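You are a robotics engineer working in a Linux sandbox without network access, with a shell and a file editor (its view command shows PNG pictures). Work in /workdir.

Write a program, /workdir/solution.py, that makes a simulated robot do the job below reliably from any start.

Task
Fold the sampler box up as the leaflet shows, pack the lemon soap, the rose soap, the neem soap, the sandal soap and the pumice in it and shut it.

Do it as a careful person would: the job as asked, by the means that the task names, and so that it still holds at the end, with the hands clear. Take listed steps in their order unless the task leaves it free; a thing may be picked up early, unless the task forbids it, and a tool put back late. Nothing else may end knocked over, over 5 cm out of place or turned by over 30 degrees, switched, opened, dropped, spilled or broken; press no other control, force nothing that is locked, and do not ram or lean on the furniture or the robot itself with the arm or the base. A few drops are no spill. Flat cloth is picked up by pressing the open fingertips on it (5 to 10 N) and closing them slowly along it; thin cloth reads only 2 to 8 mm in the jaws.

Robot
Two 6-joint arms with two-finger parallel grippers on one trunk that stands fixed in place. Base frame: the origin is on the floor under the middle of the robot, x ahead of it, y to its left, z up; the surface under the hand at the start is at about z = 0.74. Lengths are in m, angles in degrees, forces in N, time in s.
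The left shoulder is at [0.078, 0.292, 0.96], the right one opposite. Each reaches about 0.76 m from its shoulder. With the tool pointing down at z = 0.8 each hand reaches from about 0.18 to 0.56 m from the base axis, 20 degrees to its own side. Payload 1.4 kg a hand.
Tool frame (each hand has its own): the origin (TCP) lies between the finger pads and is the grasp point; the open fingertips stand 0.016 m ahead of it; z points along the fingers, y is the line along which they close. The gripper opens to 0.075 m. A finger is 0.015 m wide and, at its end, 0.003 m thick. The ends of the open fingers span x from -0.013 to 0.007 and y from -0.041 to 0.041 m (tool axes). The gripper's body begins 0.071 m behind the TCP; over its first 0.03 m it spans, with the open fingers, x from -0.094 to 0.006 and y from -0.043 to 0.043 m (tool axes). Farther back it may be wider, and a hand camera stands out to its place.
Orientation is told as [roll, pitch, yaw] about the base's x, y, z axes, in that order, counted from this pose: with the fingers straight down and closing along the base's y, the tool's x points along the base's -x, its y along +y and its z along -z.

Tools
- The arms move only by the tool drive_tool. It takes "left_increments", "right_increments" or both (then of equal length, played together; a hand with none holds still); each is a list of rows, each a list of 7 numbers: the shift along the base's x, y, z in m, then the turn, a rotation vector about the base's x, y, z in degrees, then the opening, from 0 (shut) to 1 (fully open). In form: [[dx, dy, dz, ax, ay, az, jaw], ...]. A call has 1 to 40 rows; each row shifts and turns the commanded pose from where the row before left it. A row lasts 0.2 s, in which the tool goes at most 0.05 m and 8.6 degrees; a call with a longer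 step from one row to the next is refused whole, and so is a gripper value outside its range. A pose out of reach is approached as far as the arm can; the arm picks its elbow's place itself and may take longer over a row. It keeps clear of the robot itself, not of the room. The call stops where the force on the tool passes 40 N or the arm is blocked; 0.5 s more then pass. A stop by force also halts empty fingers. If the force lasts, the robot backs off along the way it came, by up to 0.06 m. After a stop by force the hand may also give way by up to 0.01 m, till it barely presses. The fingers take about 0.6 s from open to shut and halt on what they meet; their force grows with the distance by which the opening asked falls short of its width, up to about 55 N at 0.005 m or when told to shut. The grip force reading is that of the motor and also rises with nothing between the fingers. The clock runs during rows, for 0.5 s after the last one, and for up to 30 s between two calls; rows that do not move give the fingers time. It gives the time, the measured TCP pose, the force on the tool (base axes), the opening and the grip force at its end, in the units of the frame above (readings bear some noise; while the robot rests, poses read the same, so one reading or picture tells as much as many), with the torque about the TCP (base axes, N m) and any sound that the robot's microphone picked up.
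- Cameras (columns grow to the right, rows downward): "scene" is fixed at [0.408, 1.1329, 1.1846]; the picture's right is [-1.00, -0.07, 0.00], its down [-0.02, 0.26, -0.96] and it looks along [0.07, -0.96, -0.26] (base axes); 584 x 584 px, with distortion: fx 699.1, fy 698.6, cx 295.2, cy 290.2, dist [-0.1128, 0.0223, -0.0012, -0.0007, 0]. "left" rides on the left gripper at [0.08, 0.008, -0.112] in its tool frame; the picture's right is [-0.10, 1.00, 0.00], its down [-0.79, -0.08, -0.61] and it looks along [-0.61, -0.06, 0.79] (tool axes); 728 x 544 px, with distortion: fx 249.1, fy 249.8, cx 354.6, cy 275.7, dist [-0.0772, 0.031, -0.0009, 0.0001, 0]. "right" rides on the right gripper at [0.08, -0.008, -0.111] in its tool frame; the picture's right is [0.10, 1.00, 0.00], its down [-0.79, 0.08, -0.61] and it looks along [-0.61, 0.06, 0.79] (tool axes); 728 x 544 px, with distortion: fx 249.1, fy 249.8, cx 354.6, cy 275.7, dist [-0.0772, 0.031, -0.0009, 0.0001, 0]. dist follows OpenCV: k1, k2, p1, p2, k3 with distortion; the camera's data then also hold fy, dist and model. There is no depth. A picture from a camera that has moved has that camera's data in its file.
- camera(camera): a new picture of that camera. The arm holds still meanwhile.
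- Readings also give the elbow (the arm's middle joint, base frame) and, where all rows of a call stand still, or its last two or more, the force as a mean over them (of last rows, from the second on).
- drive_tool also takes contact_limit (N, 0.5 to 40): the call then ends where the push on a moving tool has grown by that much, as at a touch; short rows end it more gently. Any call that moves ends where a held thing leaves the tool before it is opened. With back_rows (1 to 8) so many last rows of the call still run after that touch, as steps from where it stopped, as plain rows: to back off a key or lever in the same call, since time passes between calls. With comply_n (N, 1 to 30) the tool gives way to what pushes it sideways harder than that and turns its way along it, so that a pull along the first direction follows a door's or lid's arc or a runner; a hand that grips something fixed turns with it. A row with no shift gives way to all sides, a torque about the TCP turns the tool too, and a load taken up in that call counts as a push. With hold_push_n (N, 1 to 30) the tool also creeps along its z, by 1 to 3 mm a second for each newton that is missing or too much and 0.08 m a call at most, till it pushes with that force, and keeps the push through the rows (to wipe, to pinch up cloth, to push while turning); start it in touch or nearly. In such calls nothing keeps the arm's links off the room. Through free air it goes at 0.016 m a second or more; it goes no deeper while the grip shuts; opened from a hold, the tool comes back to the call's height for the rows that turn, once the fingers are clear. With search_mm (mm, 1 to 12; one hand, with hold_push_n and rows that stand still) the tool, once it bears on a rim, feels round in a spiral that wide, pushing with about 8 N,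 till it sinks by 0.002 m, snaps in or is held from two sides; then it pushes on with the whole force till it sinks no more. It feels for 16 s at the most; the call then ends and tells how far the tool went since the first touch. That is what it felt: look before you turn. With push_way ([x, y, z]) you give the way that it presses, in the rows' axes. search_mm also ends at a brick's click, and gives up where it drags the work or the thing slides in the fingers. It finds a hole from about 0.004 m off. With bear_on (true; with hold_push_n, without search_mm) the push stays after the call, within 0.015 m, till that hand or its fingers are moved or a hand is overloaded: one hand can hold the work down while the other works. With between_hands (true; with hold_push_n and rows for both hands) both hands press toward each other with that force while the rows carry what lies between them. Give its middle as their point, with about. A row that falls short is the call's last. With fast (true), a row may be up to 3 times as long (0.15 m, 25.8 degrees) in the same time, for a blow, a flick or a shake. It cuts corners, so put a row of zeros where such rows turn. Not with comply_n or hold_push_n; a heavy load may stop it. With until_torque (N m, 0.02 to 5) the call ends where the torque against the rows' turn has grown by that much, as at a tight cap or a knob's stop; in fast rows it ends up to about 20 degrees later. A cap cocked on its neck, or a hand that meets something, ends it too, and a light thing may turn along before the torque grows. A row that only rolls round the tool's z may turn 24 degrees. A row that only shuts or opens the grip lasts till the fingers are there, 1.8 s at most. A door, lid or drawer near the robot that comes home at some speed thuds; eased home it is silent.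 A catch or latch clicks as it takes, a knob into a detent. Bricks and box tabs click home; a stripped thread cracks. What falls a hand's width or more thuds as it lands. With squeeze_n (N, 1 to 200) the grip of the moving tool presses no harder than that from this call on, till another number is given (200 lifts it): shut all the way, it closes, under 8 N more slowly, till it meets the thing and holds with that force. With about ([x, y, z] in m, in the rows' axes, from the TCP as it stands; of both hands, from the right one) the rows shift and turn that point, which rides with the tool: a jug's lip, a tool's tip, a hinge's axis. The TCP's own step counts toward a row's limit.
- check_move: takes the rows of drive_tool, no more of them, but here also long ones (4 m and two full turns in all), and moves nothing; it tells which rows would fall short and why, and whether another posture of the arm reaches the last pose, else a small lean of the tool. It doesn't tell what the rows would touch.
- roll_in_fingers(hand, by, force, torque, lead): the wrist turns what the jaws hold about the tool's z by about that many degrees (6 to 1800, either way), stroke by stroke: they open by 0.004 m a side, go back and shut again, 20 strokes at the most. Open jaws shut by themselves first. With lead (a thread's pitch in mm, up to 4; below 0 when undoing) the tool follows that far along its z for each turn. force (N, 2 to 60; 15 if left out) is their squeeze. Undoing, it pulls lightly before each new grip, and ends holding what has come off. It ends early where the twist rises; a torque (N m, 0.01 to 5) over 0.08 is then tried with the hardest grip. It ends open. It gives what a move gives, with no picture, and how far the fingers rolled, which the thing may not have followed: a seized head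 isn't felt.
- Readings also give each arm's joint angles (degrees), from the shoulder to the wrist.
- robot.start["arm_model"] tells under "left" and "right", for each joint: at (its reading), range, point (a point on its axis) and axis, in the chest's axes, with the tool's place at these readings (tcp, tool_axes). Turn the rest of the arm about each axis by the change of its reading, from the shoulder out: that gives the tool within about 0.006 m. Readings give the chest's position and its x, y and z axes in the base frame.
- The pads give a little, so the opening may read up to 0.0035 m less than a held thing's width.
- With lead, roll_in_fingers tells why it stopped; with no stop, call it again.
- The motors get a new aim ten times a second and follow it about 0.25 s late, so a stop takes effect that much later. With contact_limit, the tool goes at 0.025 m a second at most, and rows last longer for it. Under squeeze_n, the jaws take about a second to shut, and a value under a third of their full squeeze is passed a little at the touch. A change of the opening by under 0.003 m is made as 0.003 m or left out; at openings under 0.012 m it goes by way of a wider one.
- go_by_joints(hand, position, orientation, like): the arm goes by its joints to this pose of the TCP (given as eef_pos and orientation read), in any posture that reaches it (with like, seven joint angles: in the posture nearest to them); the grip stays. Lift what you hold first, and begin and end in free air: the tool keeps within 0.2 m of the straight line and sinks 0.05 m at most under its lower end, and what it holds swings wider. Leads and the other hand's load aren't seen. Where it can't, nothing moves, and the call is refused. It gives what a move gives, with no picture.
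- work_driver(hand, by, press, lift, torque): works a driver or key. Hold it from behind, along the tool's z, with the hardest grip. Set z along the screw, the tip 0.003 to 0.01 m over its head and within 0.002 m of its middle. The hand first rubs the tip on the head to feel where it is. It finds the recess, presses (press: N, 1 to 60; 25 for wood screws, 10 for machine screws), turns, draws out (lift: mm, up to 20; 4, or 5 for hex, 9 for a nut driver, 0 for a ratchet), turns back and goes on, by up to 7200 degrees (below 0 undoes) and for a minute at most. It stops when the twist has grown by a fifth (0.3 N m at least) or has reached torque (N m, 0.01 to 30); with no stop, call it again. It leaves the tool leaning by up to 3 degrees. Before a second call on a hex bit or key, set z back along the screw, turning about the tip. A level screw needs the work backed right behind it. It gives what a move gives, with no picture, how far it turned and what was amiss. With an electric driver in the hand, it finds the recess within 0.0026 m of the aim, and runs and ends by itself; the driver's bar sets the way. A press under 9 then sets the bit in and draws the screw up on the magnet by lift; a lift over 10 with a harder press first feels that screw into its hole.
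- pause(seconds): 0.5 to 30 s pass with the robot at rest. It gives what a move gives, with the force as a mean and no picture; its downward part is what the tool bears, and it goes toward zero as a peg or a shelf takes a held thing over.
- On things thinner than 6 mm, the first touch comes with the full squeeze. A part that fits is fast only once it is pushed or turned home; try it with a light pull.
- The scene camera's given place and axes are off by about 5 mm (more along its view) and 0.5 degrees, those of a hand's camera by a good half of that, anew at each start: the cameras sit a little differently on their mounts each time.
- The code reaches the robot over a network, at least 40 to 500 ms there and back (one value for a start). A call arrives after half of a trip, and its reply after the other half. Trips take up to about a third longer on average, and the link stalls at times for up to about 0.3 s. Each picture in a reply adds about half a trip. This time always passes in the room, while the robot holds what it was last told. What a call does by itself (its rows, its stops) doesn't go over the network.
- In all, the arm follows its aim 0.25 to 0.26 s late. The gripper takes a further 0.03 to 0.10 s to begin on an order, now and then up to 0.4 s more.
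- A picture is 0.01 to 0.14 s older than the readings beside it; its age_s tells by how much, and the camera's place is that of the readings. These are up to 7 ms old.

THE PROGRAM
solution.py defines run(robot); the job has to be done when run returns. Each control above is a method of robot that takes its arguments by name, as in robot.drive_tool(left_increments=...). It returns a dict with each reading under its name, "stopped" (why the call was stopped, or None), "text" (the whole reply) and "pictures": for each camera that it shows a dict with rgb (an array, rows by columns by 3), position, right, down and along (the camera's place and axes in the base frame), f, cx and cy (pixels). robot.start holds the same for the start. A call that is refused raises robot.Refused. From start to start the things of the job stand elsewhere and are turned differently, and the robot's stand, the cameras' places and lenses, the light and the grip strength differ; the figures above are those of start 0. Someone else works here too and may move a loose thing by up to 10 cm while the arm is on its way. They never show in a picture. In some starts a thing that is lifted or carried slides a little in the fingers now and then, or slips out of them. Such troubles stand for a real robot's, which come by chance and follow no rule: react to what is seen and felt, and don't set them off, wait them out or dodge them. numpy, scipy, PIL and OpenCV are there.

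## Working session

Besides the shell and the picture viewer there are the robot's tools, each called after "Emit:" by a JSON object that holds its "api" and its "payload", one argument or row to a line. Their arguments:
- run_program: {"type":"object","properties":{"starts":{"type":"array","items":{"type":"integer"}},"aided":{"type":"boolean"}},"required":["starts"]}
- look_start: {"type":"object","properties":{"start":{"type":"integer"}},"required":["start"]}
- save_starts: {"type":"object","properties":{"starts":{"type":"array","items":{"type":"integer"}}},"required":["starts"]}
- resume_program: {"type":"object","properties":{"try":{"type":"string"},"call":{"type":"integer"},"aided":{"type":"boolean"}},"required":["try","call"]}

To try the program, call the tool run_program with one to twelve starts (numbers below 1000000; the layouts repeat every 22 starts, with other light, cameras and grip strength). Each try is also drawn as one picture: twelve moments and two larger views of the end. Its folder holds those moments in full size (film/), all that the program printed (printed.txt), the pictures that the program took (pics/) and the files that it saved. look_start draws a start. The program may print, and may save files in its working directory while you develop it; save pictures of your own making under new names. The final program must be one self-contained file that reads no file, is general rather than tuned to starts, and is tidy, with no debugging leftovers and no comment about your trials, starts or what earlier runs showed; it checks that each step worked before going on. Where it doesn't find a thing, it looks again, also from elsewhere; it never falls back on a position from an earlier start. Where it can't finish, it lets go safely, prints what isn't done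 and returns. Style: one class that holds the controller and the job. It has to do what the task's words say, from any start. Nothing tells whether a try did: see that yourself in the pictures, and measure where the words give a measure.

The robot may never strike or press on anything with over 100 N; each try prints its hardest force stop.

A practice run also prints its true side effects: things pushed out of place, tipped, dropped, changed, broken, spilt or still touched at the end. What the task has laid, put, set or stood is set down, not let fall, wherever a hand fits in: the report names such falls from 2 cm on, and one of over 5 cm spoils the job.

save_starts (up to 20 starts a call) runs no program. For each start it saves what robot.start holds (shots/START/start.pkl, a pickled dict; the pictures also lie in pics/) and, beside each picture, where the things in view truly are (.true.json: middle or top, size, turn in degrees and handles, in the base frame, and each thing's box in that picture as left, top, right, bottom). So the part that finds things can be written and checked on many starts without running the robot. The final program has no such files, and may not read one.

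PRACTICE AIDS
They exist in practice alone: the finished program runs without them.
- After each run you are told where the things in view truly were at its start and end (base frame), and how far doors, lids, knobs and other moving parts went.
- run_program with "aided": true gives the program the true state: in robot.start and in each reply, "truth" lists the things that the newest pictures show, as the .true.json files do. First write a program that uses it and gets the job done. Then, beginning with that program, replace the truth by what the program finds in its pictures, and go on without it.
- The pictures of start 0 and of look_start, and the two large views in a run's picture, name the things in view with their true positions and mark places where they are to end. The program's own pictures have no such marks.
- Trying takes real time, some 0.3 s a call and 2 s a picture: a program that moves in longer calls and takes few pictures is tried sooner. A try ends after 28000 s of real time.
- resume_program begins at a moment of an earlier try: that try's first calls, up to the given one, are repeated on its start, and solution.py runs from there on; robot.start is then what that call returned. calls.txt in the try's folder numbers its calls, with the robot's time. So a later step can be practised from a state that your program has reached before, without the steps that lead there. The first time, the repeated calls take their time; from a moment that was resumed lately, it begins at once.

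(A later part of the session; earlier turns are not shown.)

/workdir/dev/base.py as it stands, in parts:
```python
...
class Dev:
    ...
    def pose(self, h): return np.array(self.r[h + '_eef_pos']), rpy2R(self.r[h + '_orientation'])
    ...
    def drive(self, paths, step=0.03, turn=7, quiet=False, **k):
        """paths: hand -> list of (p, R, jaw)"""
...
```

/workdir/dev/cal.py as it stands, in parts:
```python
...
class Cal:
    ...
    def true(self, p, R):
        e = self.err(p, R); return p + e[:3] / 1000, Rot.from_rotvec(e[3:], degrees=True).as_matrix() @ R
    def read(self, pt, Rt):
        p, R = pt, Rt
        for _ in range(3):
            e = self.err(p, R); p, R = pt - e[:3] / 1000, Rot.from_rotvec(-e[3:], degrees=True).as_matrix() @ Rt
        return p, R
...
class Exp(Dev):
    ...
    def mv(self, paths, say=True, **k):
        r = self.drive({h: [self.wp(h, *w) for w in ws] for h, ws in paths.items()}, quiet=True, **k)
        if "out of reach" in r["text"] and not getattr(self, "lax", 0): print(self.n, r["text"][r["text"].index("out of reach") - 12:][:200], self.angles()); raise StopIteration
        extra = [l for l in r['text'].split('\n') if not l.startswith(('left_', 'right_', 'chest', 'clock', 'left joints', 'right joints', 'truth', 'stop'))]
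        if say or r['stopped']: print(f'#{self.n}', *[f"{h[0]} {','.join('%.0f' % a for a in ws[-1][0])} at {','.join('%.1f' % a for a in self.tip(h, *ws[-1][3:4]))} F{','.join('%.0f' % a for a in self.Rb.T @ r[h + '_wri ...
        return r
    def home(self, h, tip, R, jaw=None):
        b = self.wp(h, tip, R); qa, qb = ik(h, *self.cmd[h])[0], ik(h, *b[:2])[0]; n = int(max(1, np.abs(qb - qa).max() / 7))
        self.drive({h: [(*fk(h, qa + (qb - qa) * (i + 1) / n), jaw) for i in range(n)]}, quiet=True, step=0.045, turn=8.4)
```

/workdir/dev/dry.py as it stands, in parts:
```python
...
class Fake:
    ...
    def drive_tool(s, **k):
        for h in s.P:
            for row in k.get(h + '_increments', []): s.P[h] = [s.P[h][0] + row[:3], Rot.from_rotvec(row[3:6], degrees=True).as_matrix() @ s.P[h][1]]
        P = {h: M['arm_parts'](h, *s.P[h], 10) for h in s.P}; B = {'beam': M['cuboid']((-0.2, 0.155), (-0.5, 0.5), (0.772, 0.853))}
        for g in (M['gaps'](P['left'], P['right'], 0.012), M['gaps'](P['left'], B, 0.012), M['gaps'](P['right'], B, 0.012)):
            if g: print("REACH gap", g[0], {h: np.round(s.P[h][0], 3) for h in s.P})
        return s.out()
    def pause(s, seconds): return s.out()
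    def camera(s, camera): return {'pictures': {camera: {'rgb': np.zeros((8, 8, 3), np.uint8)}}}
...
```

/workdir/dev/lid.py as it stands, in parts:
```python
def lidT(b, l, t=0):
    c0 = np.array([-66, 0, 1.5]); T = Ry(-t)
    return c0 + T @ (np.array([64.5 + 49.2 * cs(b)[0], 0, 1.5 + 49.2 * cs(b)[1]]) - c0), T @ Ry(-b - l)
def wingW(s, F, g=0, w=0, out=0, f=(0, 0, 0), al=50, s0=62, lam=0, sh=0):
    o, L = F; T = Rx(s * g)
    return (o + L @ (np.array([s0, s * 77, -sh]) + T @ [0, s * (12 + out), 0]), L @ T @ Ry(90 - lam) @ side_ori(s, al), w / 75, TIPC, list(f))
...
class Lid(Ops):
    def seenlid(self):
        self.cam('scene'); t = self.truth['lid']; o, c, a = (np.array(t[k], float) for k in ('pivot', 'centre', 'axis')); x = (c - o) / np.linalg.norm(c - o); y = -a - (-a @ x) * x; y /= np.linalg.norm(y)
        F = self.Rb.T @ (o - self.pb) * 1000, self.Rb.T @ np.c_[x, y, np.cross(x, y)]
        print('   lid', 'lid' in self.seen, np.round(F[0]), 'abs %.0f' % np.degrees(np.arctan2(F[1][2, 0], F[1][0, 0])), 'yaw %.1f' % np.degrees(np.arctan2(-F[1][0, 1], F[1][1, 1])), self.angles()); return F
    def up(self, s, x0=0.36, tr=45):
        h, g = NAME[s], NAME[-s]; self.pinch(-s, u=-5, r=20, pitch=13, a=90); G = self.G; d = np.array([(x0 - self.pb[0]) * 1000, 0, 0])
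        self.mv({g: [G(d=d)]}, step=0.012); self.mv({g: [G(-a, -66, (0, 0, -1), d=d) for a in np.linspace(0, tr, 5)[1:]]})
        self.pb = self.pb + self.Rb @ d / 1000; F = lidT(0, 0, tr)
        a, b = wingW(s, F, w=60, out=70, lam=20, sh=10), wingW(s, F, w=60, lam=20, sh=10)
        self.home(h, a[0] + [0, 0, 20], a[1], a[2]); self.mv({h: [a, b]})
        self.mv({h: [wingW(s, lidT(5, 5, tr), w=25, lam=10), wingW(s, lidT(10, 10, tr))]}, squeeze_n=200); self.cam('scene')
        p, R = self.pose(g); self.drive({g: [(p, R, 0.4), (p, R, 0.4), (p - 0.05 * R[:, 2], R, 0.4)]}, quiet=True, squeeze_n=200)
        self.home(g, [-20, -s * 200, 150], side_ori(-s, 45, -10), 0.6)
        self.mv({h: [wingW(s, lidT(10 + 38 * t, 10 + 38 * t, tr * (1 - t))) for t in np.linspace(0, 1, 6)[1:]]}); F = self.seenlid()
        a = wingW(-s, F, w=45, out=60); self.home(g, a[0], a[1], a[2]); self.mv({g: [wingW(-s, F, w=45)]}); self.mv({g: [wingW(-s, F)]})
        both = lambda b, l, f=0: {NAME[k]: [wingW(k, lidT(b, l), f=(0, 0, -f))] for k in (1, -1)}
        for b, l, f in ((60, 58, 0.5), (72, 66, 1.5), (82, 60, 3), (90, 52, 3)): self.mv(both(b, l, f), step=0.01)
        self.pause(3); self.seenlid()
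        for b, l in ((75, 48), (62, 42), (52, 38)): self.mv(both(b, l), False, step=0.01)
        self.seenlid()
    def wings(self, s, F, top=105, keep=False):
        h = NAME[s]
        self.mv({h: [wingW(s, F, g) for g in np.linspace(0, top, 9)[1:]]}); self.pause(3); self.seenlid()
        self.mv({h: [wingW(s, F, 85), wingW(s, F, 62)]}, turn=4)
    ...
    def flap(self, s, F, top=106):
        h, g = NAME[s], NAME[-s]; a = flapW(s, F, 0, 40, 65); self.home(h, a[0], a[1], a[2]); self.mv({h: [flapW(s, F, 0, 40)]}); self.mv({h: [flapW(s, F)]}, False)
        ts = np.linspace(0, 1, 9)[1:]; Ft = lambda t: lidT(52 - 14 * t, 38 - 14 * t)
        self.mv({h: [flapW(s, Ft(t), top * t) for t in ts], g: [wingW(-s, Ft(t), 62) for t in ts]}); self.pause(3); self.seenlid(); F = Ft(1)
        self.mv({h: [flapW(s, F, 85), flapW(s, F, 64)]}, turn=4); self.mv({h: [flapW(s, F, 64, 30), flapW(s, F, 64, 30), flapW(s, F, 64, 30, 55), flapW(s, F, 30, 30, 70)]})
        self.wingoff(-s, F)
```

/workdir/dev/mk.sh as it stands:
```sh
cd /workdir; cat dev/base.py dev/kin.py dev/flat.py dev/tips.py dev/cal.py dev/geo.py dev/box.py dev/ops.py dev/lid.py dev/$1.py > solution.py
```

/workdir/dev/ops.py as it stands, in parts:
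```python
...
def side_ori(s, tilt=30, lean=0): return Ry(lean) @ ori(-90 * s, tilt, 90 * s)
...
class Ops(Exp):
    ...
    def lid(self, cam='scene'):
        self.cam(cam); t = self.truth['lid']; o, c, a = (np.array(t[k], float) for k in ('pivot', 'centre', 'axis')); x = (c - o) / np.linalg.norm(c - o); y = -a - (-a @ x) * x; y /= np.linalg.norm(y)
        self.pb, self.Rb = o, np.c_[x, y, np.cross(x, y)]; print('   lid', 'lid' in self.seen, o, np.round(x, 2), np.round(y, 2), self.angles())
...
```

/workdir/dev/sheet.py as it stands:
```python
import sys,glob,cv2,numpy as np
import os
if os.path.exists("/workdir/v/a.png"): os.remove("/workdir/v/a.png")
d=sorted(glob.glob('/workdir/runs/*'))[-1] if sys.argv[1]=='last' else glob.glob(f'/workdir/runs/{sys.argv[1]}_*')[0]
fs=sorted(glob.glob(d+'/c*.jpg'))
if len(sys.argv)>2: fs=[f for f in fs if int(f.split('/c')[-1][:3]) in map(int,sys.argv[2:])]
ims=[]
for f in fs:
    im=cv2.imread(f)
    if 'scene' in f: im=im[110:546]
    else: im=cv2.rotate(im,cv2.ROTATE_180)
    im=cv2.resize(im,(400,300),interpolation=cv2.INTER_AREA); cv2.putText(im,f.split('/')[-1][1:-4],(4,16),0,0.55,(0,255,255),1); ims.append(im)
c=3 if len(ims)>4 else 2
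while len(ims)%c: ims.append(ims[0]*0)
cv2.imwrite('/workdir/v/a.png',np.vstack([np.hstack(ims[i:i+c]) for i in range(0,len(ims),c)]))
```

Emit:
{"api": "resume_program", "payload": {
  "try": "035_start20",
  "call": 107,
  "aided": true
}}

```text
start 20: the program ran to its end; ended at 353 s after 48 calls; force stops 0; side effects: none; picture: runs/057_start20/film.png
truly, at the start (base frame, m): sampler box middle [0.349, -0.086, 0.741], turned -91.0 degrees; lemon soap middle [0.315, 0.197, 0.749], turned 10.0 degrees; sampler box inside top [0.35, -0.086, 0.743], turned -91.0 degrees; rose soap middle [0.394, -0.285, 0.749], turned 177.0 degrees; neem soap middle [0.589, 0.128, 0.749], turned 51.0 degrees; sandal soap middle [0.283, -0.295, 0.749], turned -59.0 degrees; pumice middle [0.36, 0.101, 0.749], turned -167.0 degrees; sampler box right side middle [0.347, -0.192, 0.741], turned to -0.0 degrees (shut 90.0, open 0.0); sampler box left front ear middle [0.26, 0.022, 0.741], turned to -0.0 degrees (shut 90.0, open 0.0); sampler box left side middle [0.35, 0.021, 0.741], turned to -0.0 degrees (shut 90.0, open 0.0); sampler box right front ear middle [0.257, -0.19, 0.741], turned to -0.0 degrees (shut 90.0, open 0.0); sampler box right back ear middle [0.436, -0.193, 0.741], turned to 0.0 degrees (shut 90.0, open 0.0); sampler box front wall middle [0.259, -0.084, 0.741], turned to -0.0 degrees (shut 90.0, open 0.0); sampler box back wall middle [0.438, -0.087, 0.741], turned to -0.0 degrees (shut 90.0, open 0.0); sampler box wall top middle [0.232, -0.084, 0.741], turned to -0.0 degrees (shut 90.0, open 0.0); sampler box inner wall middle [0.204, -0.083, 0.741], turned to 0.0 degrees (shut 90.0, open 0.0)
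truly, at the end (base frame, m): sampler box middle [0.349, -0.084, 0.742], turned -90.0 degrees; lemon soap middle [0.315, 0.197, 0.749], turned 10.0 degrees; sampler box inside top [0.351, -0.084, 0.743], turned -90.0 degrees; rose soap middle [0.394, -0.285, 0.749], turned 177.0 degrees; neem soap middle [0.589, 0.128, 0.749], turned 51.0 degrees; sandal soap middle [0.283, -0.295, 0.749], turned -59.0 degrees; pumice middle [0.36, 0.101, 0.749], turned -167.0 degrees; sampler box left lid wing middle [0.483, 0.003, 0.802], turned to 59.1 degrees (shut 90.0, open 0.0); sampler box lid flap middle [0.518, -0.083, 0.859], turned to 58.8 degrees (shut 90.0, open 0.0); sampler box left back ear middle [0.411, -0.03, 0.766], turned to 88.1 degrees (shut 90.0, open 0.0); sampler box right lid wing middle [0.484, -0.17, 0.802], turned to 58.0 degrees (shut 90.0, open 0.0); sampler box left side middle [0.349, -0.002, 0.766], turned to 90.5 degrees (shut 90.0, open 0.0); sampler box lid middle [0.495, -0.083, 0.792], turned to 57.2 degrees (shut 90.0, open 0.0); sampler box back wall middle [0.438, -0.084, 0.742], turned to -0.1 degrees (shut 90.0, open 0.0); sampler box right back ear middle [0.41, -0.138, 0.766], turned to 90.2 degrees (shut 90.0, open 0.0); sampler box left front ear middle [0.287, -0.032, 0.766], turned to 89.6 degrees (shut 90.0, open 0.0)
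truly, parts that move: sampler box right side turns from 90 (shut) to 0 (open) degrees: -0 at the start, -0 to 158.5 on the way, 89.9 at the end; sampler box left front ear turns from 90 (shut) to 0 (open) degrees: -0 at the start, -51.2 to 159.5 on the way, 89.6 at the end; sampler box left side turns from 90 (shut) to 0 (open) degrees: -0 at the start, -0 to 152.6 on the way, 90.5 at the end; sampler box right front ear turns from 90 (shut) to 0 (open) degrees: -0 at the start, -71 to 153.3 on the way, 89.6 at the end; sampler box right back ear turns from 90 (shut) to 0 (open) degrees: 0 at the start, -70.9 to 153.4 on the way, 90.2 at the end; sampler box front wall turns from 90 (shut) to 0 (open) degrees: -0 at the start, -0 to 90.6 on the way, 89.5 at the end; sampler box back wall turns from 90 (shut) to 0 (open) degrees: -0 at the start, -1 to 10.8 on the way, -0.1 at the end; sampler box wall top turns from 90 (shut) to 0 (open) degrees: -0 at the start, -0 to 98.3 on the way, 80.5 at the end
```

```bash
cd /workdir; cat $(ls -d runs/* | tail -1)/log.txt; python3 dev/sheet.py last
```

```text
#112 r -5,-82,22 at -7.2,-80.7,21.5 F0,0,-0   B[406, -82, 742] -91 t0 BW=2
#113 r -53,-82,22 at -53.6,-81.4,21.0 F-1,-1,0   B[360, -83, 742] -91 t0 
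#114 r -85,-82,59 at -86.6,-80.8,56.2 F1,0,-1   B[336, -81, 786] -90 t44 BW=-1
   REACH left [111.9788 159.     185.3366] [ 14.  56.  41.  87.  35. -74.]
#116 l 112,89,165 at 112.8,89.3,165.2 F-2,0,-0   B[335, -82, 786] -90 t44 
#117 l 81,89,190 at 81.3,88.6,188.7 F3,-1,0   B[337, -80, 787] -91 t44 L=11
#121 l 91,89,100 at 88.9,89.0,99.8 F1,-0,1   B[344, -80, 752] -90 t9 BW=11 L=75
   lid True [94.  5. 39.] abs 95 yaw 1.0 B[344, -80, 752] -90 t9 BW=11 L=75
#124 r 90,-84,101 at 89.6,-83.8,98.1 F1,1,1   B[344, -80, 753] -90 t9 BW=10 L=76
#125 r 90,-84,101 at 90.0,-84.6,98.4 F-0,0,-0   B[343, -79, 753] -91 t9 BW=10 L=76 RLW=-1
#126 l 60,89,99 at 59.2,88.0,98.7 F1,-4,-1 r 60,-89,99 at 58.9,-87.5,97.1 F2,3,-0   B[337, -81, 754] -91 t11 BW=9 L=97
#127 l 34,89,90 at 29.6,87.3,88.0 F1,-5,1 r 34,-89,90 at 31.0,-88.1,86.9 F2,4,0   B[325, -81, 755] -91 t12 BW=9 L=116
#128 l 22,89,88 at 16.6,87.1,83.2 F0,-8,0 r 22,-89,88 at 17.4,-88.6,82.3 F-0,7,2   B[314, -81, 754] -91 t12 BW=9 L=119
#129 l 16,89,89 at 9.2,87.0,82.6 F1,-6,-1 r 16,-89,89 at 10.1,-88.6,82.2 F1,6,-1   B[306, -81, 754] -91 t11 BW=9 LLW=-1 L=120
#130 pause 3 B[306, -81, 754] -91 t11 BW=8 LLW=-1 L=120
   lid True [55.  2. 44.] abs 140 yaw 0.5 B[306, -81, 754] -91 t11 BW=8 LLW=-1 L=120
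   lid True [93.  2. 44.] abs 90 yaw 1.0 B[343, -83, 756] -90 t13 BW=2 LLW=-1 L=75 RLW=1
#136 r 83,-74,102 at 82.9,-72.2,102.3 F-0,-0,-0   B[342, -79, 756] -91 t13 BW=2 LLW=1 L=75 RLW=104
#137 pause 3 B[342, -79, 756] -91 t13 BW=2 LLW=1 L=75 RLW=104
   lid True [92.  5. 43.] abs 89 yaw 0.4 B[342, -79, 756] -91 t13 BW=2 LLW=1 L=75 RLW=104
#139 r 84,-83,102 at 83.1,-80.1,103.1 F-2,-1,-1   B[341, -80, 756] -91 t13 BW=2 L=74 RLW=62
#140 l 83,74,102 at 81.8,71.3,102.8 F-1,3,1   B[341, -86, 756] -91 t12 BW=2 LLW=105 L=76 RLW=62
#141 pause 3 B[341, -86, 756] -91 t12 BW=2 LLW=105 L=76 RLW=62
   lid True [92. -2. 40.] abs 90 yaw -0.1 B[341, -86, 756] -91 t12 BW=2 LLW=105 L=76 RLW=62
#143 l 84,83,102 at 84.2,80.7,103.4 F2,-1,1   B[339, -86, 755] -90 t12 BW=2 LLW=62 L=75 RLW=63
#144 r 54,-148,102 at 52.9,-147.8,101.6 F-1,1,0   B[339, -85, 755] -89 t12 BW=2 LLW=61 L=76 RLW=58
#146 r 95,-25,171 at 92.9,-23.7,174.3 F-0,-0,0   B[339, -85, 755] -89 t12 BW=2 LLW=61 L=76 RLW=58
#148 r 147,-25,140 at 145.7,-24.2,140.9 F-2,0,2 l 123,83,92 at 127.3,82.7,93.7 F-0,2,-0   B[353, -81, 754] -90 t9 LLW=62 L=53 LF=104 RLW=58
#149 pause 3 B[354, -81, 754] -90 t9 LLW=62 L=53 LF=105 RLW=58
   lid True [106.   3.  32.] abs 63 yaw 1.0 B[354, -81, 754] -90 t9 LLW=62 L=53 LF=105 RLW=58
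#151 r 152,-25,147 at 151.1,-22.3,148.9 F-2,-1,0   B[352, -80, 753] -90 t9 LLW=62 L=53 LF=64 RLW=58
#152 r 157,-68,204 at 155.4,-66.3,207.7 F-1,-0,0   B[351, -81, 754] -90 t9 LLW=61 L=53 LF=59 RLW=58
#153 l 96,148,106 at 96.5,148.4,107.0 F-2,0,0   B[349, -84, 742] -90 t0 LLW=59 L=57 LF=59 RLW=58
#154 pause 3 B[349, -84, 742] -90 t0 LLW=59 L=57 LF=59 RLW=58
   lid True [102.   2.   1.] abs 57 yaw 1.0 B[349, -84, 742] -90 t0 LLW=59 L=57 LF=59 RLW=58
```

```bash
cd /workdir; python3 - <<'EOF'
s=open('dev/lid.py').read()
a=s.index("        self.mv({h: [wingW(s, lidT(5, 5, tr)"); b=s.index("    def wings(")
s=s[:a]+'''        self.mv({h: [wingW(s, lidT(10, 0, tr), w=25, lam=10), wingW(s, lidT(20, 0, tr))]}, squeeze_n=200)
        self.mv({h: [wingW(s, lidT(b, 0, tr)) for b in (30, 40, 48)]}, step=0.012)
        p, R = self.pose(g); self.drive({g: [(p, R, 0.4), (p, R, 0.4), (p - 0.05 * R[:, 2], R, 0.4)]}, quiet=True, squeeze_n=200)
        self.home(g, [-20, -s * 200, 150], side_ori(-s, 45, -10), 0.6)
        self.mv({h: [wingW(s, lidT(48 + 42 * t, 0, tr * (1 - t))) for t in np.linspace(0, 1, 6)[1:]]})
        self.mv({h: [wingW(s, lidT(90, l)) for l in (15, 30, 45, 60)]}); self.pause(3)
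        self.mv({h: [wingW(s, lidT(b, l)) for b, l in ((80, 52), (65, 44), (52, 38))]}, step=0.015); F = self.seenlid()
        a = wingW(-s, F, w=45, out=60); self.home(g, a[0], a[1], a[2]); self.mv({g: [wingW(-s, F, w=45)]}); self.mv({g: [wingW(-s, F)]})
'''+s[b:]
s=s.replace("self.pause(3); self.seenlid()\n        self.mv({h: [wingW(s, F, 85)","self.pause(3)\n        self.mv({h: [wingW(s, F, 85)").replace("self.pause(3); self.seenlid(); F = Ft(1)","self.pause(3); F = Ft(1)")
open('dev/lid.py','w').write(s)
EOF
sh dev/mk.sh e31; python3 dev/dry.py 35 107
```

```text
   REACH left [111.9788 159.     185.3366] [ 14.  56.  41.  87.  35. -74.]
   REACH left [10.8064 89.     81.7   ] [ 48.  34. 158. -88.  82. -73.]
```

Emit:
{"api": "resume_program", "payload": {
  "try": "035_start20",
  "call": 107,
  "aided": true
}}

```text
start 20: the program ran to its end; ended at 351 s after 38 calls; force stops 0; side effects: none; picture: runs/058_start20/film.png
truly, at the start (base frame, m): sampler box middle [0.349, -0.086, 0.741], turned -91.0 degrees; lemon soap middle [0.315, 0.197, 0.749], turned 10.0 degrees; sampler box inside top [0.35, -0.086, 0.743], turned -91.0 degrees; rose soap middle [0.394, -0.285, 0.749], turned 177.0 degrees; neem soap middle [0.589, 0.128, 0.749], turned 51.0 degrees; sandal soap middle [0.283, -0.295, 0.749], turned -59.0 degrees; pumice middle [0.36, 0.101, 0.749], turned -167.0 degrees; sampler box right side middle [0.347, -0.192, 0.741], turned to -0.0 degrees (shut 90.0, open 0.0); sampler box left front ear middle [0.26, 0.022, 0.741], turned to -0.0 degrees (shut 90.0, open 0.0); sampler box left side middle [0.35, 0.021, 0.741], turned to -0.0 degrees (shut 90.0, open 0.0); sampler box right front ear middle [0.257,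 -0.19, 0.741], turned to -0.0 degrees (shut 90.0, open 0.0); sampler box right back ear middle [0.436, -0.193, 0.741], turned to 0.0 degrees (shut 90.0, open 0.0); sampler box front wall middle [0.259, -0.084, 0.741], turned to -0.0 degrees (shut 90.0, open 0.0); sampler box back wall middle [0.438, -0.087, 0.741], turned to -0.0 degrees (shut 90.0, open 0.0); sampler box wall top middle [0.232, -0.084, 0.741], turned to -0.0 degrees (shut 90.0, open 0.0); sampler box inner wall middle [0.204, -0.083, 0.741], turned to 0.0 degrees (shut 90.0, open 0.0)
truly, at the end (base frame, m): sampler box middle [0.359, -0.088, 0.741], turned -92.0 degrees; lemon soap middle [0.315, 0.197, 0.749], turned 10.0 degrees; sampler box inside top [0.36, -0.088, 0.743], turned -92.0 degrees; rose soap middle [0.394, -0.285, 0.749], turned 177.0 degrees; neem soap middle [0.589, 0.128, 0.749], turned 51.0 degrees; sandal soap middle [0.283, -0.295, 0.749], turned -59.0 degrees; pumice middle [0.36, 0.101, 0.749], turned -167.0 degrees; sampler box left lid wing middle [0.48, -0.005, 0.831], turned to 58.8 degrees (shut 90.0, open 0.0); sampler box lid flap middle [0.504, -0.092, 0.893], turned to 57.7 degrees (shut 90.0, open 0.0); sampler box right lid wing middle [0.474, -0.178, 0.831], turned to 57.5 degrees (shut 90.0, open 0.0); sampler box left back ear middle [0.422, -0.036, 0.766], turned to 88.2 degrees (shut 90.0, open 0.0); sampler box lid middle [0.49, -0.092, 0.822], turned to 31.6 degrees (shut 90.0, open 0.0); sampler box left side middle [0.361, -0.006, 0.766], turned to 90.5 degrees (shut 90.0, open 0.0); sampler box back wall middle [0.444, -0.09, 0.755], turned to 33.1 degrees (shut 90.0, open 0.0); sampler box left front ear middle [0.299, -0.034, 0.766], turned to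 89.6 degrees (shut 90.0, open 0.0); sampler box right back ear middle [0.418, -0.143, 0.766], turned to 90.2 degrees (shut 90.0, open 0.0)
truly, parts that move: sampler box right side turns from 90 (shut) to 0 (open) degrees: -0 at the start, -0 to 90.4 on the way, 90.4 at the end; sampler box left front ear turns from 90 (shut) to 0 (open) degrees: -0 at the start, -0 to 89.6 on the way, 89.6 at the end; sampler box left side turns from 90 (shut) to 0 (open) degrees: -0 at the start, -0 to 90.5 on the way, 90.5 at the end; sampler box right front ear turns from 90 (shut) to 0 (open) degrees: -0 at the start, -0 to -0 on the way, -0 at the end; sampler box right back ear turns from 90 (shut) to 0 (open) degrees: 0 at the start, 0 to 90.3 on the way, 90.2 at the end; sampler box front wall turns from 90 (shut) to 0 (open) degrees: -0 at the start, -0 to 89.5 on the way, 89.5 at the end; sampler box back wall turns from 90 (shut) to 0 (open) degrees: -0 at the start, -0.7 to 76.5 on the way, 33.1 at the end; sampler box wall top turns from 90 (shut) to 0 (open) degrees: -0 at the start, -0 to 80.5 on the way, 80.5 at the end
```

```bash
cd /workdir; cat $(ls -d runs/* | tail -1)/log.txt; python3 dev/sheet.py last
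```

```text
#112 r -5,-82,22 at -7.4,-81.0,20.7 F1,-1,1   B[404, -83, 742] -91 t0 BW=2
#113 r -50,-82,22 at -50.9,-81.8,20.9 F1,-0,1   B[360, -85, 742] -91 t0 
#114 r -82,-82,59 at -85.1,-80.9,55.8 F1,1,-1   B[334, -82, 787] -90 t44 BW=-1
   REACH left [111.9788 159.     185.3366] [ 14.  56.  41.  87.  35. -73.]
#116 l 112,89,165 at 112.4,89.9,165.4 F-4,1,-2   B[334, -82, 786] -90 t44 BW=-1
#117 l 73,89,195 at 75.2,88.8,192.1 F4,-0,-0   B[335, -81, 787] -90 t44 BW=12 LLW=-1 L=9
#118 l 20,89,205 at 22.9,90.0,204.0 F2,-2,4   B[333, -82, 787] -89 t44 LLW=-1 L=13
#121 l 64,89,113 at 64.1,89.3,113.3 F2,0,3   B[347, -83, 743] -90 t1 BW=76 L=13
   REACH left [10.8064 89.     81.7   ] [ 48.  34. 158. -87.  82. -73.]
#122 l 11,89,82 at 9.8,86.5,83.1 F0,-0,2   B[350, -82, 744] -92 t1 BW=76 L=72
#123 pause 3 B[350, -82, 744] -92 t1 BW=76 L=72
#124 l 95,89,102 at 93.9,88.9,101.6 F-3,1,-2   B[352, -80, 742] -92 t0 BW=46 LLW=1 L=44
   lid True [91.  3. 37.] abs 90 yaw -0.7 B[352, -80, 742] -92 t0 BW=46 LLW=1 L=44
#127 r 90,-86,99 at 88.9,-84.8,97.7 F0,0,-0   B[353, -81, 742] -92 t0 BW=46 LLW=1 L=44
#128 r 90,-86,99 at 88.5,-84.5,97.5 F0,-1,0   B[351, -79, 742] -93 t0 BW=46 LLW=2 L=44 RLW=-1
#129 r 83,-74,102 at 81.2,-73.9,100.6 F-2,-1,-1   B[352, -82, 743] -92 t1 BW=46 LLW=2 L=43 RLW=102
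#130 pause 3 B[352, -82, 743] -92 t1 BW=46 LLW=2 L=43 RLW=102
#131 r 84,-83,102 at 82.1,-81.7,100.1 F-1,1,-0   B[352, -82, 743] -92 t1 BW=46 LLW=1 L=43 RLW=60
#132 l 83,74,102 at 81.7,70.5,102.4 F-1,3,1   B[352, -90, 743] -91 t1 BW=44 LLW=104 L=46 RLW=62
#133 pause 3 B[352, -90, 743] -91 t1 BW=44 LLW=105 L=46 RLW=62
#134 l 84,83,102 at 83.7,78.9,103.0 F-1,1,1   B[351, -90, 743] -90 t1 BW=45 LLW=61 L=45 RLW=63
#135 r 54,-148,102 at 52.4,-147.7,101.9 F-1,1,0   B[352, -89, 742] -89 t0 BW=45 LLW=60 L=45 RLW=58
#137 r 95,-25,171 at 91.7,-23.6,171.4 F1,-0,-0   B[352, -89, 742] -89 t0 BW=45 LLW=60 L=45 RLW=58
#139 r 147,-25,140 at 144.2,-21.7,139.2 F-1,-2,1 l 123,83,92 at 127.3,83.0,92.9 F-1,1,-2   B[360, -84, 743] -90 t1 BW=33 LLW=61 L=31 LF=103 RLW=58
#140 pause 3 B[360, -84, 742] -90 t1 BW=33 LLW=61 L=31 LF=103 RLW=58
#141 r 152,-25,147 at 150.1,-21.0,147.5 F-3,0,0   B[359, -83, 742] -90 t0 BW=33 LLW=62 L=31 LF=62 RLW=58
#142 r 157,-68,204 at 156.4,-67.1,206.3 F-0,-0,0   B[358, -85, 742] -89 t1 BW=33 LLW=61 L=30 LF=58 RLW=58
#143 l 96,148,106 at 96.6,148.2,107.2 F-2,0,-0   B[359, -88, 741] -92 t0 BW=33 LLW=59 L=32 LF=58 RLW=58
#144 pause 3 B[359, -88, 741] -92 t0 BW=33 LLW=59 L=32 LF=58 RLW=58
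   lid True [104.  -5.  28.] abs 64 yaw -0.8 B[359, -88, 741] -92 t0 BW=33 LLW=59 L=32 LF=58 RLW=58
```

```bash
cd /workdir
cp solution.py /tmp/keep.py; cat > solution.py <<'EOF'
import time, os
def run(robot):
    t0 = time.time(); out = [t0]
    for i in range(3):
        robot.drive_tool(left_increments=[[0.002 * (-1) ** i, 0, 0, 0, 0, 0, 1]] * 20); out.append(time.time())
    for c in ('scene', 'left', 'right'):
        robot.camera(camera=c); out.append(time.time())
    robot.pause(seconds=5); out.append(time.time())
    print(round(t0 % 1000, 1), [round(b - a, 1) for a, b in zip(out, out[1:])], os.cpu_count())
EOF
python3 -c "
import json;d=json.load(open('shots/0/pics/000_scene.true.json')) if 0 else None" ; ls shots/0 shots/0/pics; python3 - <<'EOF'
import json,glob
f=glob.glob('/workdir/shots/0/pics/*scene*true.json')[0]; d=json.load(open(f)); d=d if isinstance(d,list) else d.get('things',d)
for t in d:
    if 'lemon' in t['name'] or t['name']=='sampler box' or 'inside' in t['name']: print(t)
EOF
```

```text
shots/0:
pics
start.pkl

shots/0/pics:
000_left.json
000_left.png
000_left.true.json
000_right.json
000_right.png
000_right.true.json
000_scene.json
000_scene.png
000_scene.true.json
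{'name': 'sampler box', 'centre': [0.43, -0.001, 0.741], 'size': [0.163, 0.129, 0.003], 'yaw': -89.0, 'tilt': 0, 'foot_top_z': [0.74, 0.743], 'box': [290, 348, 370, 385]}
{'name': 'lemon soap', 'centre': [0.334, 0.197, 0.749], 'size': [0.052, 0.034, 0.018], 'yaw': 147.0, 'tilt': 0, 'foot_top_z': [0.74, 0.758], 'box': [371, 399, 414, 426]}
{'name': 'sampler box inside', 'top': [0.432, -0.001, 0.743], 'size': [0.136, 0.092], 'yaw': -89.0}
```

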